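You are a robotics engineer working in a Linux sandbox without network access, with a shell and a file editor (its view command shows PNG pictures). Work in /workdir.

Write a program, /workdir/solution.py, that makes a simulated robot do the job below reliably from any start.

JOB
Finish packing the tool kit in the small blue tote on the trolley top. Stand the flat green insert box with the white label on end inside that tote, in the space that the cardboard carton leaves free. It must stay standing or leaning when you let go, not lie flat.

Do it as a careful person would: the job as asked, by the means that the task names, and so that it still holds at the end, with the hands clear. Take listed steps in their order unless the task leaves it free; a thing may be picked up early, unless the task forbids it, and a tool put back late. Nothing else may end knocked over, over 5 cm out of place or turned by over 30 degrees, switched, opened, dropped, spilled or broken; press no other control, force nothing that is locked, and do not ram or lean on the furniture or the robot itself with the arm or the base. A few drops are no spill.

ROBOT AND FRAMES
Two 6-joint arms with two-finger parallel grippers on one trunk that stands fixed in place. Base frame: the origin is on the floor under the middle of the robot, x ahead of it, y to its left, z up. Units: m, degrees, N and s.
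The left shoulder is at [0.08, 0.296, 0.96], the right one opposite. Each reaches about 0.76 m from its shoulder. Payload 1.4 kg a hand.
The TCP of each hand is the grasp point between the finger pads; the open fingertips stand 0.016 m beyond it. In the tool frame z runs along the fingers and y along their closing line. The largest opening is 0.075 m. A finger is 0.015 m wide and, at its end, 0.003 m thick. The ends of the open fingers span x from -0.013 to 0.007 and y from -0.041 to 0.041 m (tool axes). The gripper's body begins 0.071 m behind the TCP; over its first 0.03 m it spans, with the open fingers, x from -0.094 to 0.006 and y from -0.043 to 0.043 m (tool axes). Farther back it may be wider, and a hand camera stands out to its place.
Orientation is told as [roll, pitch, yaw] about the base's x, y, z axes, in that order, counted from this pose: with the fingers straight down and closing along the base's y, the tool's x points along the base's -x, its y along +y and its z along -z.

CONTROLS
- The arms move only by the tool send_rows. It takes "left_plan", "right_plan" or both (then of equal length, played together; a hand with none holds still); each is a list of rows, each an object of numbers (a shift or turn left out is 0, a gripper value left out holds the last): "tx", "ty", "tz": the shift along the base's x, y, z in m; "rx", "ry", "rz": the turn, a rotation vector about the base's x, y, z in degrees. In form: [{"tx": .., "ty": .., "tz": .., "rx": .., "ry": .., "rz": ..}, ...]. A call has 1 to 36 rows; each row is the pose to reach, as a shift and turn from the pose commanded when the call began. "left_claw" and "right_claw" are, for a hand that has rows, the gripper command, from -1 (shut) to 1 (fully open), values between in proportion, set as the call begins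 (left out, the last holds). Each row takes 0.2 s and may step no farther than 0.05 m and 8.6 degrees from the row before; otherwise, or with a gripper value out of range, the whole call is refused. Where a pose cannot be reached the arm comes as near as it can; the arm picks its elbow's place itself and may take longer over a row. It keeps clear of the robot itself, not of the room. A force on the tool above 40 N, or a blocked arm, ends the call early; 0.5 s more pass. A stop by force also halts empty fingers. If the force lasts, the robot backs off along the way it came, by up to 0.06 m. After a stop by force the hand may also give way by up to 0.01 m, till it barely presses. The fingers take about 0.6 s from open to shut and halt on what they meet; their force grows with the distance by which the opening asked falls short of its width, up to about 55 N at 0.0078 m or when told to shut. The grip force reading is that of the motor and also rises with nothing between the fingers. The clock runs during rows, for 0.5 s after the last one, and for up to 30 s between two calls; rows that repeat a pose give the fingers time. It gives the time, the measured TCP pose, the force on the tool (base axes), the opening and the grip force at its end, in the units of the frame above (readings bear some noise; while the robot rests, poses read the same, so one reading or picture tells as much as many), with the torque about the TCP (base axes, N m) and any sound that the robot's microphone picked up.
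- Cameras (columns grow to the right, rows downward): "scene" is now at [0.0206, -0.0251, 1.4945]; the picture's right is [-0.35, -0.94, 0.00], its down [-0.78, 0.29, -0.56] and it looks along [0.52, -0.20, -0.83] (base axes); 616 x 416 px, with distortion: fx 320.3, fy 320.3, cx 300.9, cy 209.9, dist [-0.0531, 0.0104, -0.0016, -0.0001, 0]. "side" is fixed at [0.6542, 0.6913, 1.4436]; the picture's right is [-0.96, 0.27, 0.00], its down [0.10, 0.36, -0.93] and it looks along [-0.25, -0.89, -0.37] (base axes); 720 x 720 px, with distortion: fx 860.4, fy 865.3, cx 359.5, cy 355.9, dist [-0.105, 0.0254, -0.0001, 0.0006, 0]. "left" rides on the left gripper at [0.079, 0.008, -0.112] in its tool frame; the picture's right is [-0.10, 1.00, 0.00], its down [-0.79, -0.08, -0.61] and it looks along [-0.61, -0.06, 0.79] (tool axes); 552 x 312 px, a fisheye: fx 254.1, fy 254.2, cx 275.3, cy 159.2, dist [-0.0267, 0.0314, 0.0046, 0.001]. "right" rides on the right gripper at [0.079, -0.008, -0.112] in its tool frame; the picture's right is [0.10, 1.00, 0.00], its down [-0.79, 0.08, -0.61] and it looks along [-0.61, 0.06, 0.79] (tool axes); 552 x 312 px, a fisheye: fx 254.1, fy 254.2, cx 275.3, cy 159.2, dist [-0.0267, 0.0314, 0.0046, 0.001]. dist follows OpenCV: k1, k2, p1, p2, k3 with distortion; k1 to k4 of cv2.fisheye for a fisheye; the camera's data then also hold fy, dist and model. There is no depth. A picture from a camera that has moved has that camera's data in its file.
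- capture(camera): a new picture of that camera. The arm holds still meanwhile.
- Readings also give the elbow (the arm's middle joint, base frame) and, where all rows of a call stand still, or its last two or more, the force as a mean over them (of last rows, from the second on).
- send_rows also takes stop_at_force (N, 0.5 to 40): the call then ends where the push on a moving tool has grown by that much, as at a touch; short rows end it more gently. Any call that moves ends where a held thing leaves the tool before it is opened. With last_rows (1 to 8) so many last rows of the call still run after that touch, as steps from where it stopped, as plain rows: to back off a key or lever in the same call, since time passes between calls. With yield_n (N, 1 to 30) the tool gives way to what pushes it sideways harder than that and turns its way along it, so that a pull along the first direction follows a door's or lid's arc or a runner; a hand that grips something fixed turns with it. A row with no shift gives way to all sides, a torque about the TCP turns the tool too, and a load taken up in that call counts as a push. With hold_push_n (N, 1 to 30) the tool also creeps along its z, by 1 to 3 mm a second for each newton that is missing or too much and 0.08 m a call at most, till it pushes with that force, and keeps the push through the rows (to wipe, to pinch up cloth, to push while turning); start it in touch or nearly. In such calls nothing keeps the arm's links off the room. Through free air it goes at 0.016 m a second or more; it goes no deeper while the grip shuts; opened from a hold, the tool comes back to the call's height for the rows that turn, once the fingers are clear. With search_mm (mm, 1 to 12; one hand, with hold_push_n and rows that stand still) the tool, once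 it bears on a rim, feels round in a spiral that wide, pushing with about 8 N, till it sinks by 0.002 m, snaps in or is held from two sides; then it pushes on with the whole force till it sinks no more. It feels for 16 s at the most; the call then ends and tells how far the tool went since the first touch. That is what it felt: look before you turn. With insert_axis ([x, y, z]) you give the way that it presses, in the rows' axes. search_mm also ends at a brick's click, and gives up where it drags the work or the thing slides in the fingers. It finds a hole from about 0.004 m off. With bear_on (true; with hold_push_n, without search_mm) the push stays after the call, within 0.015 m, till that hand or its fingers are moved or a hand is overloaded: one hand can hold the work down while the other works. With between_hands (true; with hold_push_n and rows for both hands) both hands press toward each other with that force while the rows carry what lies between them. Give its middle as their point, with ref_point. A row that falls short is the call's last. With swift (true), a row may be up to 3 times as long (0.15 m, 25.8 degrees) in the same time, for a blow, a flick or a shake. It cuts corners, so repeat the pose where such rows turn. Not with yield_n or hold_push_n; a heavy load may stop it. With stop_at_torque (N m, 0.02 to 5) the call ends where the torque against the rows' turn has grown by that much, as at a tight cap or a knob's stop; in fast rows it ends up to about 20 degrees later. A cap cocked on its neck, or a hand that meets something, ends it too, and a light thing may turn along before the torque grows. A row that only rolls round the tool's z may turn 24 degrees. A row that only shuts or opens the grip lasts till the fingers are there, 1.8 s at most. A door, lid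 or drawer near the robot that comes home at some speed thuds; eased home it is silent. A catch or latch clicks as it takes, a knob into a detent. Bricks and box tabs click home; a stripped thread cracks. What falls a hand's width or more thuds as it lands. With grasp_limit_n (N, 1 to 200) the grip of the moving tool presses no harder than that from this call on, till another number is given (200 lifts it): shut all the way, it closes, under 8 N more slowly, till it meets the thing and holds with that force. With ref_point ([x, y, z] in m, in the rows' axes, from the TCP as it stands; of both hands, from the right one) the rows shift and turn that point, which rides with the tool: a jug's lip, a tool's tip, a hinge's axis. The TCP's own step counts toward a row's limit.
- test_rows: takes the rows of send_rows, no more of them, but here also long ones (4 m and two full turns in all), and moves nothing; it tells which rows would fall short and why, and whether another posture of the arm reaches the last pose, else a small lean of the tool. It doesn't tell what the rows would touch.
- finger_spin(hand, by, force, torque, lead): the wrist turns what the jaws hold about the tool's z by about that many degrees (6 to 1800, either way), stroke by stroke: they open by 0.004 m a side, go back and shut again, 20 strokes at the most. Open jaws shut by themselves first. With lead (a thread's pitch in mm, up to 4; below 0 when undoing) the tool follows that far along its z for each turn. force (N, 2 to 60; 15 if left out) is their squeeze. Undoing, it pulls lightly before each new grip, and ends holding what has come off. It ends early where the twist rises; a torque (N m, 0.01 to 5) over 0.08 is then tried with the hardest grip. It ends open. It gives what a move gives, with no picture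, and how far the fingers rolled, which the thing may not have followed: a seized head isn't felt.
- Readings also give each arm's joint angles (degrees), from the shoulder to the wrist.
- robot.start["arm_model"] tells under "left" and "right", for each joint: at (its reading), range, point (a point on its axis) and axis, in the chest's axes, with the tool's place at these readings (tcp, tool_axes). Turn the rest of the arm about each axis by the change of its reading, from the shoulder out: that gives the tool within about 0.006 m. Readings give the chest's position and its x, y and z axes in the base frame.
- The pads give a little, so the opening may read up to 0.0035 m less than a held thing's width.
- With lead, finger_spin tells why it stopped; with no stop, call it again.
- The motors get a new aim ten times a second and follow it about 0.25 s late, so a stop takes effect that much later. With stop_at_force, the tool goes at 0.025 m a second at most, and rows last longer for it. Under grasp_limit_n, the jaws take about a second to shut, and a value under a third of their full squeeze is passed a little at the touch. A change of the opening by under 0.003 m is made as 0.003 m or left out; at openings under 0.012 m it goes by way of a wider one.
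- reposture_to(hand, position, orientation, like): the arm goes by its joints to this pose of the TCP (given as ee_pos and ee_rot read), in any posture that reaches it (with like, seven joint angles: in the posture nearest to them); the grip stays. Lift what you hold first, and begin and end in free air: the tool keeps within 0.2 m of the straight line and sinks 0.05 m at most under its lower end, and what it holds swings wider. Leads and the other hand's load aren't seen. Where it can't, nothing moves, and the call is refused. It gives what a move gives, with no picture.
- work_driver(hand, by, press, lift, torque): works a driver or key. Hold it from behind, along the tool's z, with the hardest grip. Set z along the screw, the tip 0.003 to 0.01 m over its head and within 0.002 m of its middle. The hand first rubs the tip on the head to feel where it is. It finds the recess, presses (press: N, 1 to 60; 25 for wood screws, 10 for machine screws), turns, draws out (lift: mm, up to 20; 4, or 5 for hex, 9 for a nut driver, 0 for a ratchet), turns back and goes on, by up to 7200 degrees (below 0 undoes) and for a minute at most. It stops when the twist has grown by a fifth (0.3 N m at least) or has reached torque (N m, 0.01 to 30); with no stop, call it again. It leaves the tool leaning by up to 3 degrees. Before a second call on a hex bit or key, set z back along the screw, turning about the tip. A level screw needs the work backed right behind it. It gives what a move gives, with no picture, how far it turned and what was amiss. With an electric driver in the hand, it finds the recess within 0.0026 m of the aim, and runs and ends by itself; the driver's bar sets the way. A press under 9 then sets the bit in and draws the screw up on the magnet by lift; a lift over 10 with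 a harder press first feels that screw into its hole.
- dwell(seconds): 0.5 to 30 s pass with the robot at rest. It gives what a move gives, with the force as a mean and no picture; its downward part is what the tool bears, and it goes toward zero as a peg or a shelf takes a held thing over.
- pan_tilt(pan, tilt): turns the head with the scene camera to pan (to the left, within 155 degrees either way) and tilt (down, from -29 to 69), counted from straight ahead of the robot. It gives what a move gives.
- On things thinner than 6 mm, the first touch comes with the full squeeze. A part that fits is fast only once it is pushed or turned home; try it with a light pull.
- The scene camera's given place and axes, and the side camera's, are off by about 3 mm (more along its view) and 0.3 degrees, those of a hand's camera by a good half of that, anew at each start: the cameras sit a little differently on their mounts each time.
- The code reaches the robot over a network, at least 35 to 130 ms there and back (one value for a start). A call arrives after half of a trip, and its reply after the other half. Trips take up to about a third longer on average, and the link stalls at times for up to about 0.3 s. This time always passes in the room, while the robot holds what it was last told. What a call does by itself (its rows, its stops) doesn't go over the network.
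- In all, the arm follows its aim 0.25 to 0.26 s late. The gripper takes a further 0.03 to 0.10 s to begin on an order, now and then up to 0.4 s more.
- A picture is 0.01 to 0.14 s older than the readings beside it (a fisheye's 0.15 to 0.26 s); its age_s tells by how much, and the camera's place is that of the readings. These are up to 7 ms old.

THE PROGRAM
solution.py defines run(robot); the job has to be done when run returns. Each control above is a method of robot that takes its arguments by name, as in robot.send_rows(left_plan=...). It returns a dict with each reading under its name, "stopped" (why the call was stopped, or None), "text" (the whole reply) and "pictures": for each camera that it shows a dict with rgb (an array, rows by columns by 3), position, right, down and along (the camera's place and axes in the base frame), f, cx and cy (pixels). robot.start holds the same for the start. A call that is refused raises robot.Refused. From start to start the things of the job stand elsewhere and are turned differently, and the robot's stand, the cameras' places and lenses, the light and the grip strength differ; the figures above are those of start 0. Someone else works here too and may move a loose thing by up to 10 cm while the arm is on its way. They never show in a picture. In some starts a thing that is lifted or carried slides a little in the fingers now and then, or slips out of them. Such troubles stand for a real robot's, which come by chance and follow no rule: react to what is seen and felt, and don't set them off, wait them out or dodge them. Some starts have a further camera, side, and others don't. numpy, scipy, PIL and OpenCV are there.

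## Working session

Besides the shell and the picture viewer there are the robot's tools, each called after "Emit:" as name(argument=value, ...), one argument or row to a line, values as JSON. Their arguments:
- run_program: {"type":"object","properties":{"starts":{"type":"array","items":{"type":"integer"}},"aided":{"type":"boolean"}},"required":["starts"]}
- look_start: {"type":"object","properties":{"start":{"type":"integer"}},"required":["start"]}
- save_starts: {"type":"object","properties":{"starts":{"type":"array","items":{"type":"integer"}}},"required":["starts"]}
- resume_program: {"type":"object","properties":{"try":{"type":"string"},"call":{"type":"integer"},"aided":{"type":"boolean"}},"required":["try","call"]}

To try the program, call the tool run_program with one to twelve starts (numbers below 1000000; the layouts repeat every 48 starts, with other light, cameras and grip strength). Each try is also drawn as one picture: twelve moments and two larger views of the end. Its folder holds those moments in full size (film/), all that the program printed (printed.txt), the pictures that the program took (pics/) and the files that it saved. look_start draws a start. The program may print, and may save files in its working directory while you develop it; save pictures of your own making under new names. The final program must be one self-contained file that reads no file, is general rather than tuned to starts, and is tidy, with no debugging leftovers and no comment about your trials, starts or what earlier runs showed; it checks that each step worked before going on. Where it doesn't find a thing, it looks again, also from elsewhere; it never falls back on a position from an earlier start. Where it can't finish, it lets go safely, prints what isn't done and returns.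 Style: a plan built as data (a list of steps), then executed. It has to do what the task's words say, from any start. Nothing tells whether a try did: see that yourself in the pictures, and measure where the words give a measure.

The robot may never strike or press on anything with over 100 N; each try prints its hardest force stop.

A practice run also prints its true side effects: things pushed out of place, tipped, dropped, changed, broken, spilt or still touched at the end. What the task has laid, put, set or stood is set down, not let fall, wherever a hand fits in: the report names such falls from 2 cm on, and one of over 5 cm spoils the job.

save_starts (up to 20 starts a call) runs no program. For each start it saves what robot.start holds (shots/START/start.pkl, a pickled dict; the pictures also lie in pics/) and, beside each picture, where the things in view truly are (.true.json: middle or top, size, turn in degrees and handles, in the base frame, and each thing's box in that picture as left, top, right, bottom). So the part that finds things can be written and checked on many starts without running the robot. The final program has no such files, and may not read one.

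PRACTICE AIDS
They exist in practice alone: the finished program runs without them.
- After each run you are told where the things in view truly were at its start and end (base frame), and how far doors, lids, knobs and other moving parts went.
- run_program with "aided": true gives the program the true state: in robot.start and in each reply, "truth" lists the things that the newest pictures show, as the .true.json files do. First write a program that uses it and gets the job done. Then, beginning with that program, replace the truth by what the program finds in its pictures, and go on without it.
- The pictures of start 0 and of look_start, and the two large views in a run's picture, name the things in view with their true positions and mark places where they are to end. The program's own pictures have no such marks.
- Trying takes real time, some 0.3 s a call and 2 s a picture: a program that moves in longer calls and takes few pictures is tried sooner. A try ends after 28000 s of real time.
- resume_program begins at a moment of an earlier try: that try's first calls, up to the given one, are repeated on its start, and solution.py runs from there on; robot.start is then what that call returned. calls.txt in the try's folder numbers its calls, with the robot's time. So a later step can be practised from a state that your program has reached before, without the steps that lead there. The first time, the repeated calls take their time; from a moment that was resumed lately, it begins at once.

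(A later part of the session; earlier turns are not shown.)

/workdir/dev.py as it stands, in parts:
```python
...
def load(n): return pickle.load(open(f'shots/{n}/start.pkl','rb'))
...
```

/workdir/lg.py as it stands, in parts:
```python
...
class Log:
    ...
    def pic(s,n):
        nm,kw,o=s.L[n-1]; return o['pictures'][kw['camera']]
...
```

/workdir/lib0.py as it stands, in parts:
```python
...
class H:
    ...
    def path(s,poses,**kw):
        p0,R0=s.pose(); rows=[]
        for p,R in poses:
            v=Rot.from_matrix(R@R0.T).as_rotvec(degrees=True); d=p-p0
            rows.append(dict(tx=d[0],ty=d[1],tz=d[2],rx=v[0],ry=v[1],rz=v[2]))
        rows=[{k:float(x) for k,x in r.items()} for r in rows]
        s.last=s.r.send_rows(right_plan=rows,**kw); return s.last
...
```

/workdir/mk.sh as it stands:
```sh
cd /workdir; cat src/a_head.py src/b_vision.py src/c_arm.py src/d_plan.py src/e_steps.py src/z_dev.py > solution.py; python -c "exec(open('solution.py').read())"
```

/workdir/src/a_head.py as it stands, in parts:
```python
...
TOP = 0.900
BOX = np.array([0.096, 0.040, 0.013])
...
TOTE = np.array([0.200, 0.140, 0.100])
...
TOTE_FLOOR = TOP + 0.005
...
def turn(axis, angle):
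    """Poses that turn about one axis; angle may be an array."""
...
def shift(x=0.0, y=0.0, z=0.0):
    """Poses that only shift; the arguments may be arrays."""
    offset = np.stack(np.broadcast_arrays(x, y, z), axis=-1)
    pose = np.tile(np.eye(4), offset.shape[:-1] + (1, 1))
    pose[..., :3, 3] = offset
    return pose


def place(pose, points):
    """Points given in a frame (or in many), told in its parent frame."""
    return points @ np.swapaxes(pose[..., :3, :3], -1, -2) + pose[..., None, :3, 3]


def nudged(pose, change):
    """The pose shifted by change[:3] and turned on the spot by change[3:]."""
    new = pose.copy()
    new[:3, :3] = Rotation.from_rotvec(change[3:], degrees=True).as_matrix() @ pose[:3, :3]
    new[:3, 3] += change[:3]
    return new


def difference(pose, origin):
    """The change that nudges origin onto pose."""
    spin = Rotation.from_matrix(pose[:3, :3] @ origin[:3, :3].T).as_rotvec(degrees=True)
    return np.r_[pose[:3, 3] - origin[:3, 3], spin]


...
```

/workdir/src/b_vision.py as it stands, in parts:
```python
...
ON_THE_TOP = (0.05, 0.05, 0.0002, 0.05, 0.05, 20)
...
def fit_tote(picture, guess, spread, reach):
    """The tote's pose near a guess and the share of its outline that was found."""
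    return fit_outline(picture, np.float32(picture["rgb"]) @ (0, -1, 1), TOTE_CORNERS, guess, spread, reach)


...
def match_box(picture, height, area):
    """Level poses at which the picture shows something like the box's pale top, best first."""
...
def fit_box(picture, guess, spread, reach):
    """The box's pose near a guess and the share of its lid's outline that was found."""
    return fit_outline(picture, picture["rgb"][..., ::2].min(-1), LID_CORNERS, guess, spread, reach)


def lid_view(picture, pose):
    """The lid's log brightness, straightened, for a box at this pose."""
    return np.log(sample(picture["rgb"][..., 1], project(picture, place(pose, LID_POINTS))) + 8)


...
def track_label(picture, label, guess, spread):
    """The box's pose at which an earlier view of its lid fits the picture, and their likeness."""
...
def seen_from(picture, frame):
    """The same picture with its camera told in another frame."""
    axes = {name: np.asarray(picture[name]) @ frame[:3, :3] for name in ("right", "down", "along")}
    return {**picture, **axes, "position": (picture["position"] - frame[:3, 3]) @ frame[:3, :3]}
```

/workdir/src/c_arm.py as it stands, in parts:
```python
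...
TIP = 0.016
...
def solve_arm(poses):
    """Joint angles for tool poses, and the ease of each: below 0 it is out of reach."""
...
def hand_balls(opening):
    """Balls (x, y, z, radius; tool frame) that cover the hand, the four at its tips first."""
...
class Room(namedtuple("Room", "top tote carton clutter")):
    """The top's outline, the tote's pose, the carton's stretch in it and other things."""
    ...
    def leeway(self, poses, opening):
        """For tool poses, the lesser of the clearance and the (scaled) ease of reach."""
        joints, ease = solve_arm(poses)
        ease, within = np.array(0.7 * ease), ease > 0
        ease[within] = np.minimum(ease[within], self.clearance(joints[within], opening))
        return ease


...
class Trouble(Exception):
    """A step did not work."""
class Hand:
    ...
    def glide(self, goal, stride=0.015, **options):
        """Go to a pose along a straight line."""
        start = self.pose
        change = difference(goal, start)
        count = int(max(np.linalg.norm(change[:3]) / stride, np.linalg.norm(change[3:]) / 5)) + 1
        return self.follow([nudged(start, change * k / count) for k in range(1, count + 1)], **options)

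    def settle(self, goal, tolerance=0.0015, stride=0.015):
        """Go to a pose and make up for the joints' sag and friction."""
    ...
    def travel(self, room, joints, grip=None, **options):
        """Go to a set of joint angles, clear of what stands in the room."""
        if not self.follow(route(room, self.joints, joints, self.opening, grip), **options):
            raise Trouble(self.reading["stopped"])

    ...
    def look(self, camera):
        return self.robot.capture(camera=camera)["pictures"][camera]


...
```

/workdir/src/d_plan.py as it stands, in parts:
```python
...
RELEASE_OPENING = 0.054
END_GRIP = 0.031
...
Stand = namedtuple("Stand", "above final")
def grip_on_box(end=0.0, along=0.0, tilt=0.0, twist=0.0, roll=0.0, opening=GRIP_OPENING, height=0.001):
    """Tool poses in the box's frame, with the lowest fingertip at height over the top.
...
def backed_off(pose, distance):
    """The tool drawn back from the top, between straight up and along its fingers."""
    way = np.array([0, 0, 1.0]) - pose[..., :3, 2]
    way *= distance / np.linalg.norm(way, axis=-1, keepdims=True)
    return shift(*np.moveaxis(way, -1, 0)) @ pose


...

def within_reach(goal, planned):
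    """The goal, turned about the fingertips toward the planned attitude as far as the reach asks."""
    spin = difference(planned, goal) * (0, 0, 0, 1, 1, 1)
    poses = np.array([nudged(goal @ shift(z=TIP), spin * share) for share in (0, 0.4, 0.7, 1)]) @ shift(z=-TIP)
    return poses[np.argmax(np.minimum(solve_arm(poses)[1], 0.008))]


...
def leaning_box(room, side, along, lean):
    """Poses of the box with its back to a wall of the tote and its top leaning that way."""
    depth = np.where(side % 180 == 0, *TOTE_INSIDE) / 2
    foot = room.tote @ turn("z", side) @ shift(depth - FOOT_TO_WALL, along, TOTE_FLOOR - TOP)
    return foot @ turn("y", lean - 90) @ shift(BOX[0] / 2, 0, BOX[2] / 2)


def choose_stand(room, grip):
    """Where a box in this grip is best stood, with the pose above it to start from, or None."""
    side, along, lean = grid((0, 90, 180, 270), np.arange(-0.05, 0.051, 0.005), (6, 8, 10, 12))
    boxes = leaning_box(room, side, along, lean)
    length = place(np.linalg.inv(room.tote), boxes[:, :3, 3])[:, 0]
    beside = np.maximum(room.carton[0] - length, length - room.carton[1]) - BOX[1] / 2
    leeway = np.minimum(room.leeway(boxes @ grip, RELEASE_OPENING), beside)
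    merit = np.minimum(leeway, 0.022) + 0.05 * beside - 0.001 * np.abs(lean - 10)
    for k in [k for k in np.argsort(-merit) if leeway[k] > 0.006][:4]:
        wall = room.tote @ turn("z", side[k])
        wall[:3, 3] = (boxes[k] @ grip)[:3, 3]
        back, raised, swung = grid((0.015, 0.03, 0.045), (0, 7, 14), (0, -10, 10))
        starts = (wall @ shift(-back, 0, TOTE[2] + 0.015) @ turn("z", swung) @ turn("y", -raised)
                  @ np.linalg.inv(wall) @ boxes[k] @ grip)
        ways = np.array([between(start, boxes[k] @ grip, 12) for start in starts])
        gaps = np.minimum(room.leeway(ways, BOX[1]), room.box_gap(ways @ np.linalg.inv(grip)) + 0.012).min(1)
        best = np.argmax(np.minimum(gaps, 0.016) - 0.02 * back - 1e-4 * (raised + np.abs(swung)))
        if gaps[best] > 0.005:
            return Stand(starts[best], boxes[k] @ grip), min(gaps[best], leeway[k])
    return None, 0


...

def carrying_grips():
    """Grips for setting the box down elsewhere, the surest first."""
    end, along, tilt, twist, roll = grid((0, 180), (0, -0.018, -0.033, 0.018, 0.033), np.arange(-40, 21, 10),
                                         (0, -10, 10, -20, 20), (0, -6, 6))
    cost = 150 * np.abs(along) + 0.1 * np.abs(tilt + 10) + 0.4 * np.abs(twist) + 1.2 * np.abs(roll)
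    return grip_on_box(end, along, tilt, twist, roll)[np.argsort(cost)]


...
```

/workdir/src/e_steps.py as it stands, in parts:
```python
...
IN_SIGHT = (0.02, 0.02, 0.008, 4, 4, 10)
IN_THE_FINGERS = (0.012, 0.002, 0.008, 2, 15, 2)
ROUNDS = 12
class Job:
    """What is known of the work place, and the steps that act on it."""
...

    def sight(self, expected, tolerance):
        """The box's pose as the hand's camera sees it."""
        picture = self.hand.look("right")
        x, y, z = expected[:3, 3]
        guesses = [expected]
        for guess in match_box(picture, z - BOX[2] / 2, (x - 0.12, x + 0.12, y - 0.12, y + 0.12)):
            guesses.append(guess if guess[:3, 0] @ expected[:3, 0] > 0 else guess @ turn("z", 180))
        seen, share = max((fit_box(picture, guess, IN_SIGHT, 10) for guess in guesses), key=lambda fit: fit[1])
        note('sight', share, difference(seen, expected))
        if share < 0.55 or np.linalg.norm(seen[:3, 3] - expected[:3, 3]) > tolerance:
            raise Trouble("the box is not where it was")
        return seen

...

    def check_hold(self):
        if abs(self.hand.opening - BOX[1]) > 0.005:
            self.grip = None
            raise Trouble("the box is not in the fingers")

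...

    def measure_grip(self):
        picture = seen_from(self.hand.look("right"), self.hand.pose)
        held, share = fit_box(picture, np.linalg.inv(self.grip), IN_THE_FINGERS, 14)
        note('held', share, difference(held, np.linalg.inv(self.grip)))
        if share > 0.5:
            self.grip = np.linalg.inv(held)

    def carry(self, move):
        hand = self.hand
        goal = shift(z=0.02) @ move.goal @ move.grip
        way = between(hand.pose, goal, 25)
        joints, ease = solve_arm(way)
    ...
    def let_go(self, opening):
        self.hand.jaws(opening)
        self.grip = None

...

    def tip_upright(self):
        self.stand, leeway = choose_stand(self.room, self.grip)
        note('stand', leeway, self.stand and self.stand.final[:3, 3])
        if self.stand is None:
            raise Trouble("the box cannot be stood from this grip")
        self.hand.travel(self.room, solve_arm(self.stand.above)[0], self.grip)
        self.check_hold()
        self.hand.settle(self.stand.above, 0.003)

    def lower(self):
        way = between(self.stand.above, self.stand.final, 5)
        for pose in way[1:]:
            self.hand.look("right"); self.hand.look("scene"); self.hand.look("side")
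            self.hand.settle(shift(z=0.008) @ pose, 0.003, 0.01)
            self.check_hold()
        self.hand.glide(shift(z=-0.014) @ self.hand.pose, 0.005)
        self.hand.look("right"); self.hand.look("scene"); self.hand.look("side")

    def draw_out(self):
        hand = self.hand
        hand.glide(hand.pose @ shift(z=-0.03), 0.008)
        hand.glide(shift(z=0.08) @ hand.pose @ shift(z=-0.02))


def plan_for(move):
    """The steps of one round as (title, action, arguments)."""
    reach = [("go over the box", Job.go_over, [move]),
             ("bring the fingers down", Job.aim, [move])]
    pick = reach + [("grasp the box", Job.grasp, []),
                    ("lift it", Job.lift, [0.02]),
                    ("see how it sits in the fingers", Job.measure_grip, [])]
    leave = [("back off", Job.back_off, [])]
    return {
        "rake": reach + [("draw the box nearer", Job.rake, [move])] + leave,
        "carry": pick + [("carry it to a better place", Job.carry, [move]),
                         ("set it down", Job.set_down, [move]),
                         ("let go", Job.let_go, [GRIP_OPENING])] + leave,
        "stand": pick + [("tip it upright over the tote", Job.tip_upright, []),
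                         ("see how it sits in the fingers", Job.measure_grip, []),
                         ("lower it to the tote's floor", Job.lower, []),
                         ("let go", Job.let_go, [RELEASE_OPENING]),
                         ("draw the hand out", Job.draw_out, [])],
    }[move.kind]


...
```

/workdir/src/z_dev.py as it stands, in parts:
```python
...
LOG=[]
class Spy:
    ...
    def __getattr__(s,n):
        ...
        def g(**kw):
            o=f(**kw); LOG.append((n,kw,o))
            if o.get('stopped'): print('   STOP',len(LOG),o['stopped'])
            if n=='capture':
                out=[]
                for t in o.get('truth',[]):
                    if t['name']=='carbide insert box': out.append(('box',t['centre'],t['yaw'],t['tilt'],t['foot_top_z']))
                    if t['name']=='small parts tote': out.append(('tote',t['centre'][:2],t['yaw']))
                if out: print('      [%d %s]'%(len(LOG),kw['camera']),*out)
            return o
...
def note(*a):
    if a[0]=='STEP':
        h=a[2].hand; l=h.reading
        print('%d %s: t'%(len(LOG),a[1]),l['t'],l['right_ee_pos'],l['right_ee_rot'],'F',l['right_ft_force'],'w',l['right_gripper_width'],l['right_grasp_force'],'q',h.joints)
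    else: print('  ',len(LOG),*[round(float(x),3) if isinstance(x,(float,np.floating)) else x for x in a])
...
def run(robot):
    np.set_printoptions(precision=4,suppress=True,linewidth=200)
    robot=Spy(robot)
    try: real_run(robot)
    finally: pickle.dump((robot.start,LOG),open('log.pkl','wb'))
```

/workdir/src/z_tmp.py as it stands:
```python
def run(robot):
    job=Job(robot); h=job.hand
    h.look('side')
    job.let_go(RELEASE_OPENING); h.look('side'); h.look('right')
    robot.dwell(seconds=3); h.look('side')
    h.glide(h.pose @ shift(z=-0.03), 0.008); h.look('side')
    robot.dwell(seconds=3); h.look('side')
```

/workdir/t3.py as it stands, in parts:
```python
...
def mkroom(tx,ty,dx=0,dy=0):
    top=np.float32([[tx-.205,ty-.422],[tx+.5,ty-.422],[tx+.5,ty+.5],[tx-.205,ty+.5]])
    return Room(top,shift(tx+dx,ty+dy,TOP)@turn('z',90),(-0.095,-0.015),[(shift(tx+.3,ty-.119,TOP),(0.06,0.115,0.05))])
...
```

```bash
cd /workdir; python - <<'EOF'
s=open('src/d_plan.py').read()
s=s.replace("np.arange(-0.05, 0.051, 0.005), (6, 8, 10, 12))","np.arange(-0.05, 0.051, 0.005), (6, 8, 10, 12))")
s=s.replace("shift(-back, 0, TOTE[2] + 0.015)","shift(-back, 0, TOTE[2] + 0.02)")
s=s.replace("""            return Stand(starts[best], boxes[k] @ grip), min(gaps[best], leeway[k])""",
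"""            return Stand(starts[best] @ np.linalg.inv(grip), boxes[k]), min(gaps[best], leeway[k])""")
s=s.replace('''def within_reach(goal, planned):
    """The goal, turned about the fingertips toward the planned attitude as far as the reach asks."""
    spin = difference(planned, goal) * (0, 0, 0, 1, 1, 1)
    poses = np.array([nudged(goal @ shift(z=TIP), spin * share) for share in (0, 0.4, 0.7, 1)]) @ shift(z=-TIP)
    return poses[np.argmax(np.minimum(solve_arm(poses)[1], 0.008))]
''','''def within_reach(goal, planned, pivot):
    """The goal, turned about a frame on the tool toward the planned attitude as far as the reach asks."""
    spin = difference(planned, goal) * (0, 0, 0, 1, 1, 1)
    poses = np.array([nudged(goal @ pivot, spin * share) for share in (0, 0.4, 0.7, 1)]) @ np.linalg.inv(pivot)
    return poses[np.argmax(np.minimum(solve_arm(poses)[1], 0.006))]
''')
open('src/d_plan.py','w').write(s)

s=open('src/e_steps.py').read()
a=s.index("    def sight(self"); b=s.index("    def check_hold")
s=s[:a]+'''    def sight(self):
        """Find the box with the hand's camera and remember the look of its label."""
        picture = self.hand.look("right")
        x, y, z = self.box[:3, 3]
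        guesses = [self.box]
        for guess in match_box(picture, z - BOX[2] / 2, (x - 0.12, x + 0.12, y - 0.12, y + 0.12)):
            guesses.append(guess if guess[:3, 0] @ self.box[:3, 0] > 0 else guess @ turn("z", 180))
        self.seen, share = max((fit_box(picture, guess, IN_SIGHT, 10) for guess in guesses), key=lambda fit: fit[1])
        note('sight', share, difference(self.seen, self.box))
        if share < 0.6 or np.linalg.norm((self.seen - self.box)[:3, 3]) > 0.03:
            raise Trouble("the box is not where it was")
        self.label = lid_view(picture, self.seen)

    def aim(self, move):
        hand = self.hand
        for distance in (0.022, 0, 0, 0):
            goal = backed_off(self.seen @ move.grip, distance)
            hand.settle(within_reach(goal, self.box @ move.grip, shift(z=TIP)))
            self.seen, likeness = track_label(hand.look("right"), self.label, self.seen, SEEN_AGAIN)
            self.grip = np.linalg.inv(self.seen) @ hand.pose
            miss = np.abs((self.grip @ shift(z=TIP) - move.grip @ shift(z=TIP))[:3, 3])
            note('miss', likeness, miss, difference(self.seen, self.box))
            if likeness < LIKE:
                raise Trouble("the box is not where it was")
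            if np.all(miss < (0.004, 0.004, 0.002)):
                return
        if np.any(miss > (0.008, 0.008, 0.005)):
            raise Trouble("the fingers do not get to the box")

'''+s[b:]
a=s.index("    def measure_grip"); b=s.index("    def carry")
s=s[:a]+'''    def measure_grip(self):
        self.check_hold()
        picture = self.hand.look("right")
        held, likeness = track_label(seen_from(picture, self.hand.pose), self.label,
                                     np.linalg.inv(self.grip), IN_THE_FINGERS)
        note('held', likeness, difference(held, np.linalg.inv(self.grip)), np.linalg.inv(held)[:3, 3])
        if likeness > LIKE:
            self.grip = np.linalg.inv(held)
        return picture

'''+s[b:]
a=s.index("    def tip_upright"); b=s.index("    def draw_out")
s=s[:a]+'''    def tip_upright(self):
        self.stand, leeway = choose_stand(self.room, self.grip)
        note('stand', leeway, self.stand and self.stand.final[:3, 3])
        if self.stand is None:
            raise Trouble("the box cannot be stood from this grip")
        self.hand.travel(self.room, solve_arm(self.stand.above @ self.grip)[0], self.grip)
        self.tote = self.room.tote

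    def bring_box(self, pose, tolerance):
        """Bring the held box to a planned pose, taken against the tote as last seen."""
        planned = pose @ self.grip
        goal = self.tote @ np.linalg.inv(self.room.tote) @ planned
        self.hand.settle(within_reach(goal, planned, np.linalg.inv(self.grip) @ FOOT), tolerance, 0.01)

    def lower(self, share):
        above, final = self.stand
        self.bring_box(nudged(above, share * difference(final, above)), 0.004)
        tote, fit = fit_tote(self.measure_grip(), self.tote, READING_ERROR, 45)
        note('tote', fit, difference(tote, self.room.tote))
        if fit > 0.6:
            self.tote = tote

    def foot_height(self):
        return (np.linalg.inv(self.tote) @ self.hand.pose @ np.linalg.inv(self.grip) @ FOOT)[2, 3] - (TOTE_FLOOR - TOP)

    def touch_down(self):
        self.bring_box(shift(z=0.008) @ self.stand.final, 0.002)
        for _ in range(2):
            if self.foot_height() > 0.001:
                self.hand.glide(shift(z=-0.002 - self.foot_height()) @ self.hand.pose, 0.005)
        self.check_hold()
        b = self.room.tote @ np.linalg.inv(self.tote) @ self.hand.pose @ np.linalg.inv(self.grip)
        note('down', self.foot_height(), b[:3, 3], np.degrees(np.arccos(b[2, 2])))
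        self.hand.look("side")

'''+s[b:]
s=s.replace('''IN_THE_FINGERS =''','''SEEN_AGAIN = (0.006, 0.006, 0.006, 1.5, 1.5, 3)
READING_ERROR = (0.012, 0.012, 0.012, 5, 5, 5)
LIKE = 0.6
FOOT = shift(-BOX[0] / 2, 0, -BOX[2] / 2)
IN_THE_FINGERS =''')
s=s.replace('''             ("bring the fingers down"''','''             ("find it with the hand's camera", Job.sight, []),
             ("bring the fingers down"''')
s=s.replace('''                         ("lower it to the tote's floor", Job.lower, []),
''','''                         ("check the tote", Job.check_tote, []),
                         ("dip its foot into the tote", Job.lower, [0.35]),
                         ("lower it further", Job.lower, [0.6]),
                         ("set its foot on the floor", Job.touch_down, []),
''')
s=s.replace('''    def bring_box(''','''    def check_tote(self):
        tote, share = fit_tote(self.hand.look("scene"), self.room.tote, ON_THE_TOP, 5)
        note('check tote', share, difference(tote, self.room.tote))

    def bring_box(''')
s=s.replace('''        hand.glide(hand.pose @ shift(z=-0.03), 0.008)
''','''        hand.look("side")
        hand.glide(hand.pose @ shift(z=-0.03), 0.008)
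''')
open('src/e_steps.py','w').write(s)
s=open('src/z_dev.py').read()
s=s.replace('''                if out: print('      [%d %s]'%(len(LOG),kw['camera']),*out)''','''                if out and out!=SEEN[0]: print('      [%d %s]'%(len(LOG),kw['camera']),*out)
                SEEN[0]=out''').replace("LOG=[]","LOG=[]; SEEN=[0]; LINES=[]\nreal_print=print\ndef print(*a): LINES.append(' '.join(str(x) for x in a))")
s=s.replace("    finally: pickle.dump((robot.start,LOG),open('log.pkl','wb'))","""    finally:
        pickle.dump((robot.start,LOG),open('log.pkl','wb')); open('notes.txt','w').write('\\n'.join(LINES)+'\\n')
        for l in LINES:
            if any(w in l for w in ('STOP','Trouble','MOVE','done')): real_print(l[:200])""")
open('src/z_dev.py','w').write(s)
EOF
sh mk.sh
```

```text
(no output)
```

Emit:
run_program(
  starts=[0,10,11],
  aided=true,
)

```text
start 0: the program ran to its end; ended at 82 s after 61 calls; force stops 0; side effects: none; picture: runs/007_start0/film.png
truly, at the start (base frame, m): carbide insert box middle [0.477, -0.297, 0.906], turned 14.0 degrees; small parts tote middle [0.55, -0.031, 0.95], turned -90.0 degrees; circlips carton middle [0.55, -0.086, 0.925], turned -90.0 degrees; hand tap middle [0.429, -0.148, 0.526], turned 60.0 degrees; flange nut middle [0.43, 0.135, 0.528], turned -90.0 degrees; ring gauge middle [0.45, 0.335, 0.528], turned -90.0 degrees; steel bush middle [0.5, -0.255, 0.54], turned -90.0 degrees; hand tap middle [0.498, 0.203, 0.524], turned 40.0 degrees
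truly, at the end (base frame, m): carbide insert box middle [0.534, 0.002, 0.911], turned 2.0 degrees; small parts tote middle [0.55, -0.031, 0.95], turned -90.0 degrees; flange nut middle [0.43, 0.135, 0.528], turned -90.0 degrees; ring gauge middle [0.45, 0.335, 0.528], turned -90.0 degrees; hand tap middle [0.498, 0.203, 0.524], turned 40.0 degrees; circlips carton middle [0.55, -0.086, 0.925], turned -90.0 degrees
   4 MOVE carry [ 0.482  -0.294   0.9065] 15.429 [-0.0028  0.      0.0115] [ 0.1736  0.     -0.9848] [ 0.445 -0.295]
   27 MOVE stand [ 0.4487 -0.2921  0.9065] 117.011 [0.038  0.     0.0128] [-0.4384  0.     -0.8988] False

start 10: the program ran to its end; ended at 86 s after 62 calls; force stops 0; side effects: none; picture: runs/007_start10/film.png
truly, at the start (base frame, m): carbide insert box middle [0.46, -0.315, 0.906], turned -62.0 degrees; small parts tote middle [0.55, -0.081, 0.95], turned -90.0 degrees; circlips carton middle [0.55, -0.136, 0.925], turned -90.0 degrees; hand tap middle [0.429, -0.198, 0.526], turned 60.0 degrees; ring gauge middle [0.45, 0.285, 0.528], turned -90.0 degrees; steel bush middle [0.5, -0.305, 0.54], turned -90.0 degrees; flange nut middle [0.43, 0.085, 0.528], turned -90.0 degrees; hand tap middle [0.498, 0.153, 0.524], turned 40.0 degrees
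truly, at the end (base frame, m): carbide insert box middle [0.534, -0.043, 0.911], turned 2.0 degrees; small parts tote middle [0.55, -0.081, 0.95], turned -90.0 degrees; ring gauge middle [0.45, 0.285, 0.528], turned -90.0 degrees; flange nut middle [0.43, 0.085, 0.528], turned -90.0 degrees; circlips carton middle [0.55, -0.136, 0.925], turned -90.0 degrees; hand tap middle [0.498, 0.153, 0.524], turned 40.0 degrees
   4 MOVE stand [ 0.4602 -0.3094  0.9065] 119.445 [0.038  0.     0.0128] [-0.4384  0.     -0.8988] False
Trouble: the box is not where it was
   14 MOVE carry [ 0.5378 -0.323   0.9065] 121.67 [-0.01    0.      0.0119] [-0.5    0.    -0.866] [ 0.495 -0.395]
   33 MOVE stand [ 0.4985 -0.3857  0.9065] 102.066 [0.038  0.     0.0128] [-0.4384  0.     -0.8988] False

start 11: the program ran to its end; ended at 96 s after 74 calls; force stops 0; side effects: none; picture: runs/007_start11/film.png
truly, at the start (base frame, m): carbide insert box middle [0.528, -0.18, 0.906], turned -178.0 degrees; small parts tote middle [0.5, -0.031, 0.95], turned -90.0 degrees; circlips carton middle [0.5, -0.086, 0.925], turned -90.0 degrees; twist drill middle [0.806, -0.185, 0.94], turned -104.0 degrees; gauge case middle [0.8, -0.15, 0.917], turned -90.0 degrees
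truly, at the end (base frame, m): carbide insert box middle [0.483, 0.009, 0.911], turned -178.0 degrees; small parts tote middle [0.5, -0.031, 0.95], turned -90.0 degrees; circlips carton middle [0.5, -0.086, 0.925], turned -90.0 degrees
   3 MOVE rake [ 0.5352 -0.1861  0.9065] 2.166 [ 0.0608 -0.0044  0.0147] [ 0.6575  0.2781 -0.7002] [ 0.4053 -0.191 ]
   21 MOVE carry [ 0.4199 -0.1904  0.9065] 3.901 [-0.0433  0.      0.0113] [ 0.6428  0.     -0.766 ] [ 0.395 -0.195]
   40 MOVE stand [ 0.3995 -0.1912  0.9065] 134.604 [0.038  0.     0.0128] [-0.4384  0.     -0.8988] False
```

```bash
cd /workdir; sed -n '/MOVE stand/,$p' runs/007_start0/notes.txt | cut -c1-190; echo; tail -22 runs/007_start10/notes.txt | cut -c1-190; echo;  tail -22 runs/007_start11/notes.txt | cut -c1-190
```

```text
   27 MOVE stand [ 0.4487 -0.2921  0.9065] 117.011 [0.038  0.     0.0128] [-0.4384  0.     -0.8988] False
28 go over the box: t 42.8 [0.4271, -0.2493, 0.9727] [-0.7, 25.4, 116.4] F [-0.2, -0.5, 1.2] w 0.0625 0.0 q [ 25.3  17.1  94.5  67.  115.4 -91.6]
   29 sight 1.0 [0.     0.0086 0.0009 1.2147 0.1079 2.2471]
29 find it with the hand's camera: t 42.8 [0.4271, -0.2493, 0.9727] [-0.7, 25.4, 116.4] F [-0.2, -0.5, 1.2] w 0.0625 0.0 q [ 25.3  17.1  94.5  67.  115.4 -91.6]
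   35 miss 0.97 [0.0059 0.0002 0.0174] [-0.0005  0.0078  0.0026  2.1744 -0.4978  2.1129]
   38 miss 0.972 [0.0018 0.0005 0.0007] [-0.0004  0.0062  0.0031  2.2793 -1.5213  1.9466]
38 bring the fingers down: t 49.9 [0.4292, -0.2514, 0.9227] [-1.8, 24.3, 118.8] F [3.1, 3.2, 1.4] w 0.0625 0.1 q [ 24.3  17.4 105.3  53.2 114.1 -95.7]
39 grasp the box: t 53.4 [0.4291, -0.2516, 0.9225] [-1.8, 24.3, 118.7] F [-1.0, 0.1, 0.1] w 0.0396 16.6 q [ 24.2  17.5 105.3  53.3 114.1 -95.7]
40 lift it: t 54.7 [0.4267, -0.2527, 0.9328] [-0.2, 23.9, 119.4] F [-0.8, 1.1, -2.8] w 0.0396 15.9 q [ 24.2  17.3 102.8  57.4 113.8 -95.8]
      [41 right] ('box', [0.442, -0.296, 0.916], -65.0, 2, [0.909, 0.923]) ('tote', [0.55, -0.031], -90.0)
   41 held 0.969 [-0.0002 -0.001   0.0005  0.2653  1.4468  0.9308] [0.0394 0.0007 0.0138]
41 see how it sits in the fingers: t 54.7 [0.4267, -0.2527, 0.9328] [-0.2, 23.9, 119.4] F [-0.8, 1.1, -2.8] w 0.0396 15.9 q [ 24.2  17.3 102.8  57.4 113.8 -95.8]
   41 stand 0.014 [0.5956 0.0061 0.9534]
42 tip it upright over the tote: t 61.2 [0.569, 0.0044, 1.1242] [-3.9, -66.5, 4.5] F [1.6, 1.2, 1.3] w 0.0396 16.5 q [ 39.2  39.4  40.3  39.5 125.2  16.1]
      [43 right] ('box', [0.588, -0.001, 1.072], 164.0, 88, [1.024, 1.12]) ('tote', [0.55, -0.031], -90.0)
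   43 held 0.966 [-0.0005  0.0002 -0.0001  0.6605  0.0682  0.0654] [0.0389 0.0003 0.0139]
43 see how it sits in the fingers: t 61.2 [0.569, 0.0044, 1.1242] [-3.9, -66.5, 4.5] F [1.6, 1.2, 1.3] w 0.0396 16.5 q [ 39.2  39.4  40.3  39.5 125.2  16.1]
   44 check tote 0.622 [ 0.0007  0.0003 -0.     -0.0006  0.001   0.1204]
44 check the tote: t 61.2 [0.569, 0.0044, 1.1242] [-3.9, -66.5, 4.5] F [1.6, 1.2, 1.3] w 0.0396 16.5 q [ 39.2  39.4  40.3  39.5 125.2  16.1]
      [47 right] ('box', [0.593, 0.006, 1.019], 161.0, 86, [0.971, 1.068]) ('tote', [0.55, -0.031], -90.0)
   47 held 0.963 [ 0.0004  0.0002  0.0002 -0.0469 -0.1962  0.0283] [0.0394 0.0002 0.0138]
   47 tote 0.875 [ 0.0026 -0.0022  0.0134 -1.0734 -2.9084  0.9784]
47 dip its foot into the tote: t 64.5 [0.5777, 0.0074, 1.0737] [-1.6, -64.7, 4.2] F [8.6, 8.5, 2.6] w 0.0396 16.1 q [ 38.1  37.2  54.8  28.2 121.8  16.3]
      [49 right] ('box', [0.592, 0.001, 0.999], 179.0, 86, [0.951, 1.047]) ('tote', [0.55, -0.031], -90.0)
   49 held 0.963 [-0.0002  0.0001 -0.0002  0.1495  0.1158  0.0323] [ 0.0391 -0.      0.0138]
   49 tote 0.868 [ 0.0004 -0.0007  0.0139 -0.9296 -2.8702  1.2269]
49 lower it further: t 65.8 [0.5754, 0.0057, 1.0533] [-4.7, -64.9, 7.5] F [6.4, 6.0, 1.7] w 0.0396 16.3 q [ 38.3  35.4  62.5  22.  122.2  14.9]
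   54 down -0.002 [0.5962 0.0066 0.9517] 83.929
      [55 side] ('box', [0.595, 0.004, 0.954], 180.0, 84, [0.905, 1.002]) ('tote', [0.55, -0.031], -90.0)
55 set its foot on the floor: t 71.7 [0.5816, 0.0079, 1.0069] [-4.1, -62.5, 7.6] F [3.5, 3.0, 1.8] w 0.0396 16.5 q [ 37.5  38.   67.1  17.  120.2  15.5]
56 let go: t 73.5 [0.5828, 0.0085, 1.0071] [-3.6, -62.8, 7.2] F [0.9, 1.8, 1.7] w 0.0536 0.0 q [ 37.5  38.   67.3  16.5 120.2  15.5]
      [57 side] ('box', [0.534, 0.002, 0.911], 2.0, 180, [0.905, 0.918]) ('tote', [0.55, -0.031], -90.0)
59 draw the hand out: t 77.2 [0.5423, 0.0058, 1.1074] [-4.0, -63.4, 7.5] F [1.2, -0.8, -0.5] w 0.0536 0.2 q [ 40.4  32.3  53.5  36.3 122.9  16.9]

44 see how it sits in the fingers: t 62.1 [0.4884, -0.3545, 0.9214] [2.9, 24.0, 105.9] F [2.6, 1.1, -1.8] w 0.0396 16.7 q [  7.2  32.7  83.1  63.4 114.1 -98.2]
   44 stand 0.013 [ 0.5939 -0.0374  0.9534]
45 tip it upright over the tote: t 68.5 [0.5552, -0.0405, 1.1187] [0.2, -58.1, -0.1] F [6.2, 4.0, 3.6] w 0.0396 16.7 q [ 34.5  35.6  41.4  50.1 118.7  20. ]
      [46 right] ('box', [0.568, -0.037, 1.081], 26.0, 95, [1.032, 1.13]) ('tote', [0.55, -0.081], -90.0)
   46 held 0.968 [ -0.0034   0.0004   0.0067   0.1272 -10.0058   0.782 ] [0.0404 0.     0.0132]
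46 see how it sits in the fingers: t 68.5 [0.5552, -0.0405, 1.1187] [0.2, -58.1, -0.1] F [6.2, 4.0, 3.6] w 0.0396 16.7 q [ 34.5  35.6  41.4  50.1 118.7  20. ]
   47 check tote 0.73 [ 0.0002  0.0002 -0.      0.0001  0.0021  0.1059]
47 check the tote: t 68.5 [0.5552, -0.0405, 1.1187] [0.2, -58.1, -0.1] F [6.2, 4.0, 3.6] w 0.0396 16.7 q [ 34.5  35.6  41.4  50.1 118.7  20. ]
      [49 right] ('box', [0.57, -0.029, 1.032], 149.0, 86, [0.983, 1.081]) ('tote', [0.55, -0.081], -90.0)
   49 held 0.97 [ 0.0033 -0.0001  0.0022  0.1933 -0.1157  0.266 ] [0.0445 0.0002 0.013 ]
   49 tote 0.859 [ 0.0042 -0.0161  0.0002 -2.4387  1.1312  2.8351]
49 dip its foot into the tote: t 70.4 [0.5642, -0.0354, 1.0748] [-0.3, -49.3, 1.6] F [-2.5, -1.5, -1.5] w 0.0396 17.0 q [ 32.9  49.7  20.9  64.8 113.5  21.7]
      [52 right] ('box', [0.582, -0.04, 0.996], -173.0, 84, [0.947, 1.045]) ('tote', [0.55, -0.081], -90.0)
   52 held 0.966 [-0.0002  0.      0.0001  0.04    0.27    0.0287] [0.0443 0.0001 0.0134]
   52 tote 0.871 [ 0.0053 -0.015   0.0012 -2.3076  0.9145  2.9972]
52 lower it further: t 73.1 [0.5789, -0.045, 1.0411] [-3.9, -47.0, 7.6] F [5.8, 3.8, 1.5] w 0.0396 16.0 q [ 30.8  48.   31.4  57.2 110.5  16.7]
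   55 down 0.001 [ 0.5957 -0.0365  0.9539] 84.433
      [56 side] ('box', [0.595, -0.041, 0.953], -176.0, 85, [0.905, 1.002]) ('tote', [0.55, -0.081], -90.0)
56 set its foot on the floor: t 77.0 [0.5912, -0.0457, 0.9982] [-3.6, -48.3, 7.6] F [5.6, 4.6, 3.0] w 0.0396 16.8 q [ 30.1  43.9  49.9  41.2 110.1  15.7]
57 let go: t 78.7 [0.5916, -0.0456, 0.9978] [-3.4, -48.6, 7.4] F [4.6, 3.1, 2.4] w 0.0537 0.1 q [ 30.1  43.6  50.7  40.4 110.1  15.7]
      [58 side] ('box', [0.534, -0.043, 0.911], 2.0, 180, [0.905, 0.918]) ('tote', [0.55, -0.081], -90.0)
60 draw the hand out: t 82.1 [0.5566, -0.0522, 1.1043] [-2.0, -50.1, 6.4] F [-1.2, -1.9, -0.8] w 0.0537 0.1 q [ 31.4  46.5  19.7  67.  110.9  16.9]

51 see how it sits in the fingers: t 67.3 [0.3703, -0.1716, 0.9295] [1.9, 24.1, 135.8] F [-1.6, -0.5, -3.1] w 0.0393 16.0 q [ 41.3  12.2 110.2  57.6 114.2 -94.2]
   51 stand 0.012 [0.5494 0.0038 0.9534]
52 tip it upright over the tote: t 74.2 [0.5102, 0.0054, 1.117] [-0.4, -58.3, 0.0] F [1.0, 0.8, 1.2] w 0.0393 15.8 q [ 42.7  34.5  42.9  52.9 125.6  26. ]
      [53 right] ('box', [0.514, 0.016, 1.087], -12.0, 87, [1.038, 1.135]) ('tote', [0.5, -0.031], -90.0)
   53 held 0.97 [-0.0005 -0.0005 -0.0002 -0.3561  0.027  -0.2003] [0.037  0.0016 0.0111]
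53 see how it sits in the fingers: t 74.2 [0.5102, 0.0054, 1.117] [-0.4, -58.3, 0.0] F [1.0, 0.8, 1.2] w 0.0393 15.8 q [ 42.7  34.5  42.9  52.9 125.6  26. ]
   54 check tote 0.716 [ 0.0001  0.0006 -0.      0.0003  0.0003  0.3634]
54 check the tote: t 74.2 [0.5102, 0.0054, 1.117] [-0.4, -58.3, 0.0] F [1.0, 0.8, 1.2] w 0.0393 15.8 q [ 42.7  34.5  42.9  52.9 125.6  26. ]
      [57 right] ('box', [0.529, 0.016, 1.04], -33.0, 87, [0.991, 1.089]) ('tote', [0.5, -0.031], -90.0)
   57 held 0.969 [ 0.     -0.0004 -0.     -0.4024 -0.365  -0.1928] [0.0371 0.0021 0.0109]
   57 tote 0.845 [-0.009  -0.0107 -0.0043 -1.6681  2.5741  0.1114]
57 dip its foot into the tote: t 77.0 [0.5235, 0.0049, 1.0703] [1.5, -59.2, -1.5] F [3.9, 3.8, 1.1] w 0.0393 16.8 q [ 41.5  30.4  61.7  36.4 124.5  25.1]
      [60 right] ('box', [0.531, 0.008, 0.999], 5.0, 84, [0.95, 1.047]) ('tote', [0.5, -0.031], -90.0)
   60 held 0.97 [ 0.0008 -0.0004  0.0006 -0.3918  0.2819 -0.251 ] [0.038  0.0025 0.0113]
   60 tote 0.884 [-0.011  -0.0092 -0.0076 -1.9391  3.0251  0.1956]
60 lower it further: t 79.5 [0.5266, 0.0002, 1.0307] [-2.6, -55.6, 1.9] F [-7.3, -9.4, -4.9] w 0.0393 16.2 q [ 40.6  32.5  64.8  35.3 123.5  25.1]
   67 down 0.003 [0.5532 0.006  0.9564] 84.866
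      [68 side] ('box', [0.544, 0.01, 0.954], -2.0, 85, [0.905, 1.002]) ('tote', [0.5, -0.031], -90.0)
68 set its foot on the floor: t 86.4 [0.5392, 0.0022, 0.984] [-1.6, -56.7, 0.4] F [3.2, 3.3, 2.7] w 0.0393 16.4 q [ 40.   34.3  73.4  23.7 123.6  24.9]
69 let go: t 88.0 [0.5393, 0.002, 0.9838] [-1.6, -56.6, 0.3] F [1.4, 1.8, 2.0] w 0.0545 0.0 q [ 40.   34.3  73.3  23.7 123.6  24.9]
      [70 side] ('box', [0.483, 0.009, 0.911], -178.0, 180, [0.905, 0.918]) ('tote', [0.5, -0.031], -90.0)
72 draw the hand out: t 91.4 [0.4985, 0.0012, 1.0877] [-1.8, -56.7, 0.6] F [-4.0, -5.1, -6.2] w 0.0545 0.2 q [ 43.3  29.5  56.7  46.6 126.1  27.5]
```

```bash
cd /workdir; cat > t4.py <<'EOF'
from t3 import *
import t3
for tx,ty in ((.5,-.031),(.6,-.031),(.63,-.031)):
 room=mkroom(tx,ty)
 for tilt in (10,14,18,22,26):
  for lean,d in ((13,.025),(15,.028)):
    t3.FOOT_TO_WALL=d
    g=grip_on_box(0,END_GRIP,tilt); b=leaning_box(room,np.array([270.]),np.array([0.035]),np.array([lean]))[0]
    balls=hand_balls(RELEASE_OPENING); dd=room.distance(place(b@g,balls[:,:3]))-balls[:,3]
    k=np.argsort(dd); far=[i for i in k if balls[i,2]<-0.03][:1]; print(tx,tilt,lean,'ease %.3f'%solve_arm(b@g)[1],[(balls[i,:3],round(float(dd[i]),3)) for i in [k[0]]+far])
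EOF
python t4.py
```

```text
0.5 10 13 ease 0.101 [(array([ 0.036, -0.006, -0.118]), -0.002), (array([ 0.036, -0.006, -0.118]), -0.002)]
0.5 10 15 ease 0.096 [(array([ 0.036, -0.006, -0.118]), 0.0), (array([ 0.036, -0.006, -0.118]), 0.0)]
0.5 14 13 ease 0.088 [(array([ 0.047, -0.007, -0.119]), 0.003), (array([ 0.047, -0.007, -0.119]), 0.003)]
0.5 14 15 ease 0.081 [(array([ 0.047, -0.007, -0.119]), 0.004), (array([ 0.047, -0.007, -0.119]), 0.004)]
0.5 18 13 ease 0.074 [(array([-0.009, -0.029,  0.016]), 0.006), (array([ 0.047, -0.007, -0.119]), 0.008)]
0.5 18 15 ease 0.066 [(array([-0.009,  0.029,  0.016]), 0.006), (array([ 0.059, -0.007, -0.121]), 0.01)]
0.5 22 13 ease 0.059 [(array([-0.009, -0.029,  0.016]), 0.006), (array([ 0.084, -0.008, -0.122]), 0.011)]
0.5 22 15 ease 0.051 [(array([-0.009, -0.029,  0.016]), 0.006), (array([ 0.084, -0.008, -0.122]), 0.011)]
0.5 26 13 ease 0.043 [(array([-0.009, -0.029,  0.016]), 0.006), (array([ 0.084, -0.008, -0.122]), 0.011)]
0.5 26 15 ease 0.036 [(array([-0.009,  0.029,  0.016]), 0.006), (array([ 0.084, -0.008, -0.122]), 0.011)]
0.6 10 13 ease 0.032 [(array([ 0.036, -0.006, -0.118]), -0.002), (array([ 0.036, -0.006, -0.118]), -0.002)]
0.6 10 15 ease 0.025 [(array([ 0.036, -0.006, -0.118]), 0.0), (array([ 0.036, -0.006, -0.118]), 0.0)]
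0.6 14 13 ease 0.018 [(array([ 0.047, -0.007, -0.119]), 0.003), (array([ 0.047, -0.007, -0.119]), 0.003)]
0.6 14 15 ease 0.011 [(array([ 0.047, -0.007, -0.119]), 0.004), (array([ 0.047, -0.007, -0.119]), 0.004)]
0.6 18 13 ease 0.003 [(array([-0.009, -0.029,  0.016]), 0.006), (array([ 0.047, -0.007, -0.119]), 0.008)]
0.6 18 15 ease -0.004 [(array([-0.009,  0.029,  0.016]), 0.006), (array([ 0.059, -0.007, -0.121]), 0.01)]
0.6 22 13 ease -0.012 [(array([-0.009, -0.029,  0.016]), 0.006), (array([ 0.084, -0.008, -0.122]), 0.011)]
0.6 22 15 ease -0.019 [(array([-0.009, -0.029,  0.016]), 0.006), (array([ 0.084, -0.008, -0.122]), 0.011)]
0.6 26 13 ease -0.027 [(array([-0.009, -0.029,  0.016]), 0.006), (array([ 0.084, -0.008, -0.122]), 0.011)]
0.6 26 15 ease -0.035 [(array([-0.009, -0.029,  0.016]), 0.006), (array([ 0.084, -0.008, -0.122]), 0.011)]
0.63 10 13 ease 0.009 [(array([ 0.036, -0.006, -0.118]), -0.002), (array([ 0.036, -0.006, -0.118]), -0.002)]
0.63 10 15 ease 0.002 [(array([ 0.036, -0.006, -0.118]), 0.0), (array([ 0.036, -0.006, -0.118]), 0.0)]
0.63 14 13 ease -0.005 [(array([ 0.047, -0.007, -0.119]), 0.003), (array([ 0.047, -0.007, -0.119]), 0.003)]
0.63 14 15 ease -0.012 [(array([ 0.047, -0.007, -0.119]), 0.004), (array([ 0.047, -0.007, -0.119]), 0.004)]
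0.63 18 13 ease -0.020 [(array([-0.009, -0.029,  0.016]), 0.006), (array([ 0.047, -0.007, -0.119]), 0.008)]
0.63 18 15 ease -0.027 [(array([-0.009,  0.029,  0.016]), 0.006), (array([ 0.059, -0.007, -0.121]), 0.01)]
0.63 22 13 ease -0.035 [(array([-0.009, -0.029,  0.016]), 0.006), (array([ 0.084, -0.008, -0.122]), 0.011)]
0.63 22 15 ease -0.042 [(array([-0.009, -0.029,  0.016]), 0.006), (array([ 0.084, -0.008, -0.122]), 0.011)]
0.63 26 13 ease -0.050 [(array([-0.009, -0.029,  0.016]), 0.006), (array([ 0.084, -0.008, -0.122]), 0.011)]
0.63 26 15 ease -0.058 [(array([-0.009, -0.029,  0.016]), 0.006), (array([ 0.084, -0.008, -0.122]), 0.011)]
```

```bash
cd /workdir; cat > mkexp.py <<'EOF'
from lg import *
import os
lean,d=float(sys.argv[1]),float(sys.argv[2])
if not os.path.exists('exp0.npy'):
    L=Log('007_start0'); b=shift(0.4487,-0.2921+.0086,0.9065)@turn('z',119)
    p=L.pic(29); seen,sh=fit_box(p,b,(0.02,0.02,0.008,4,4,10),10); label=lid_view(p,seen)
    for n in (35,38): seen,k=track_label(L.pic(n),label,seen,(.006,.006,.006,1.5,1.5,3))
    g=np.linalg.inv(seen)@L.hand(38).pose
    held,k=track_label(seen_from(L.pic(49),L.hand(49).pose),label,np.linalg.inv(g),(0.012,0.002,0.008,2,15,2))
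    T,sh=fit_tote(L.pic(49),shift(.552,-.03,TOP)@turn('z',90),(0.012,0.012,0.012,5,5,5),45); print(k,sh)
    np.save('exp0.npy',np.array([np.linalg.inv(held),T]))
g,T=np.load('exp0.npy')
open('src/z_tmp.py','w').write(f'''
def run(robot):
    global FOOT_TO_WALL
    FOOT_TO_WALL={d}
    job=Job(robot); h=job.hand
    job.grip=np.array({g.tolist()}); job.tote=np.array({T.tolist()})
    job.room=Room(None,job.tote,None,[])
    job.stand=Stand(None,leaning_box(job.room,np.array([270.]),np.array([0.03]),np.array([{lean}]))[0])
    job.touch_down(); note('STEP','down',job)
    job.let_go(RELEASE_OPENING); job.draw_out(); h.look('side')
    for l in LINES: real_print(l)
''')
os.system('cat src/a_head.py src/b_vision.py src/c_arm.py src/d_plan.py src/e_steps.py src/z_tmp.py src/z_dev.py > solution.py')
EOF
python mkexp.py 10 0.034
```

```text
0.9632623611944767 0.8676470588235294
```

Emit:
resume_program(
  try="007_start0",
  call=48,
  aided=true,
)

```text
start 0: the program ran to its end; ended at 76 s after 10 calls; force stops 0; side effects: none; picture: runs/008_start0/film.png
truly, at the start (base frame, m): carbide insert box middle [0.477, -0.297, 0.906], turned 14.0 degrees; small parts tote middle [0.55, -0.031, 0.95], turned -90.0 degrees; circlips carton middle [0.55, -0.086, 0.925], turned -90.0 degrees; hand tap middle [0.429, -0.148, 0.526], turned 60.0 degrees; flange nut middle [0.43, 0.135, 0.528], turned -90.0 degrees; ring gauge middle [0.45, 0.335, 0.528], turned -90.0 degrees; steel bush middle [0.5, -0.255, 0.54], turned -90.0 degrees; hand tap middle [0.498, 0.203, 0.524], turned 40.0 degrees
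truly, at the end (base frame, m): carbide insert box middle [0.594, -0.001, 0.952], turned 180.0 degrees; small parts tote middle [0.55, -0.031, 0.95], turned -90.0 degrees; circlips carton middle [0.55, -0.086, 0.925], turned -90.0 degrees; gauge case middle [0.85, -0.15, 0.917], turned -90.0 degrees; twist drill middle [0.856, -0.185, 0.94], turned -104.0 degrees; flange nut middle [0.43, 0.135, 0.528], turned -90.0 degrees; ring gauge middle [0.45, 0.335, 0.528], turned -90.0 degrees; hand tap middle [0.498, 0.203, 0.524], turned 40.0 degrees; drawing middle [0.762, 0.31, 0.9], its own corners [[0.592, 0.247, 0.9], [0.879, 0.171, 0.901], [0.932, 0.374, 0.9], [0.645, 0.45, 0.899]], 100% lying open
   4 down -0.002 [0.5852 0.0022 0.9664] 82.547
      [5 side] ('box', [0.587, -0.002, 0.954], -180.0, 80, [0.906, 1.002]) ('tote', [0.55, -0.031], -90.0)
5 down: t 70.3 [0.5767, 0.0028, 1.0069] [-3.6, -58.1, 5.5] F [0.9, 1.1, 0.3] w 0.0396 16.3 q [ 37.1  39.9  60.7  26.9 119.8  18.6]
      [7 side] ('box', [0.594, -0.001, 0.952], 180.0, 71, [0.905, 1.0]) ('tote', [0.55, -0.031], -90.0)
```

```bash
cd /workdir; python mkexp.py 10 0.040
```

```text
(no output)
```

Emit:
resume_program(
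  try="007_start0",
  call=48,
  aided=true,
)

```text
start 0: the program ran to its end; ended at 75 s after 9 calls; force stops 0; side effects: none; picture: runs/009_start0/film.png
truly, at the start (base frame, m): carbide insert box middle [0.477, -0.297, 0.906], turned 14.0 degrees; small parts tote middle [0.55, -0.031, 0.95], turned -90.0 degrees; circlips carton middle [0.55, -0.086, 0.925], turned -90.0 degrees; hand tap middle [0.429, -0.148, 0.526], turned 60.0 degrees; flange nut middle [0.43, 0.135, 0.528], turned -90.0 degrees; ring gauge middle [0.45, 0.335, 0.528], turned -90.0 degrees; steel bush middle [0.5, -0.255, 0.54], turned -90.0 degrees; hand tap middle [0.498, 0.203, 0.524], turned 40.0 degrees
truly, at the end (base frame, m): carbide insert box middle [0.591, -0.002, 0.952], turned 180.0 degrees; small parts tote middle [0.55, -0.031, 0.95], turned -90.0 degrees; circlips carton middle [0.55, -0.086, 0.925], turned -90.0 degrees; gauge case middle [0.85, -0.15, 0.917], turned -90.0 degrees; flange nut middle [0.43, 0.135, 0.528], turned -90.0 degrees; ring gauge middle [0.45, 0.335, 0.528], turned -90.0 degrees; twist drill middle [0.856, -0.185, 0.94], turned -104.0 degrees; hand tap middle [0.498, 0.203, 0.524], turned 40.0 degrees; drawing middle [0.762, 0.31, 0.9], its own corners [[0.592, 0.247, 0.9], [0.879, 0.171, 0.901], [0.932, 0.374, 0.9], [0.645, 0.45, 0.899]], 100% lying open
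   3 down -0.001 [0.5773 0.0022 0.967 ] 82.765
      [4 side] ('box', [0.579, -0.002, 0.955], -178.0, 80, [0.907, 1.004]) ('tote', [0.55, -0.031], -90.0)
4 down: t 69.5 [0.5687, 0.0029, 1.0075] [-4.1, -58.3, 6.1] F [-0.1, 0.6, 0.9] w 0.0396 16.1 q [ 37.8  38.   63.6  25.8 120.4  18.7]
      [6 side] ('box', [0.591, -0.002, 0.952], 180.0, 66, [0.905, 0.998]) ('tote', [0.55, -0.031], -90.0)
```

```bash
cd /workdir; python mkexp.py 8 0.028
```

```text
(no output)
```

Emit:
resume_program(
  try="007_start0",
  call=48,
  aided=true,
)

```text
start 0: the program ran to its end; ended at 76 s after 10 calls; force stops 0; side effects: none; picture: runs/010_start0/film.png
truly, at the start (base frame, m): carbide insert box middle [0.477, -0.297, 0.906], turned 14.0 degrees; small parts tote middle [0.55, -0.031, 0.95], turned -90.0 degrees; circlips carton middle [0.55, -0.086, 0.925], turned -90.0 degrees; hand tap middle [0.429, -0.148, 0.526], turned 60.0 degrees; flange nut middle [0.43, 0.135, 0.528], turned -90.0 degrees; ring gauge middle [0.45, 0.335, 0.528], turned -90.0 degrees; steel bush middle [0.5, -0.255, 0.54], turned -90.0 degrees; hand tap middle [0.498, 0.203, 0.524], turned 40.0 degrees
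truly, at the end (base frame, m): carbide insert box middle [0.597, -0.001, 0.953], turned 180.0 degrees; small parts tote middle [0.55, -0.031, 0.95], turned -90.0 degrees; circlips carton middle [0.55, -0.086, 0.925], turned -90.0 degrees; gauge case middle [0.85, -0.15, 0.917], turned -90.0 degrees; twist drill middle [0.856, -0.185, 0.94], turned -104.0 degrees; flange nut middle [0.43, 0.135, 0.528], turned -90.0 degrees; ring gauge middle [0.45, 0.335, 0.528], turned -90.0 degrees; hand tap middle [0.498, 0.203, 0.524], turned 40.0 degrees; drawing middle [0.762, 0.31, 0.9], its own corners [[0.592, 0.247, 0.9], [0.879, 0.171, 0.901], [0.932, 0.374, 0.9], [0.645, 0.45, 0.899]], 100% lying open
   4 down -0.0 [0.5891 0.002  0.9684] 84.377
      [5 side] ('box', [0.591, -0.002, 0.956], -177.0, 82, [0.907, 1.004]) ('tote', [0.55, -0.031], -90.0)
5 down: t 70.5 [0.5793, 0.0027, 1.0086] [-4.5, -59.9, 6.4] F [0.8, 1.2, 0.3] w 0.0396 16.3 q [ 37.3  39.2  62.7  23.7 120.7  17.4]
      [7 side] ('box', [0.597, -0.001, 0.953], 180.0, 74, [0.905, 1.001]) ('tote', [0.55, -0.031], -90.0)
```

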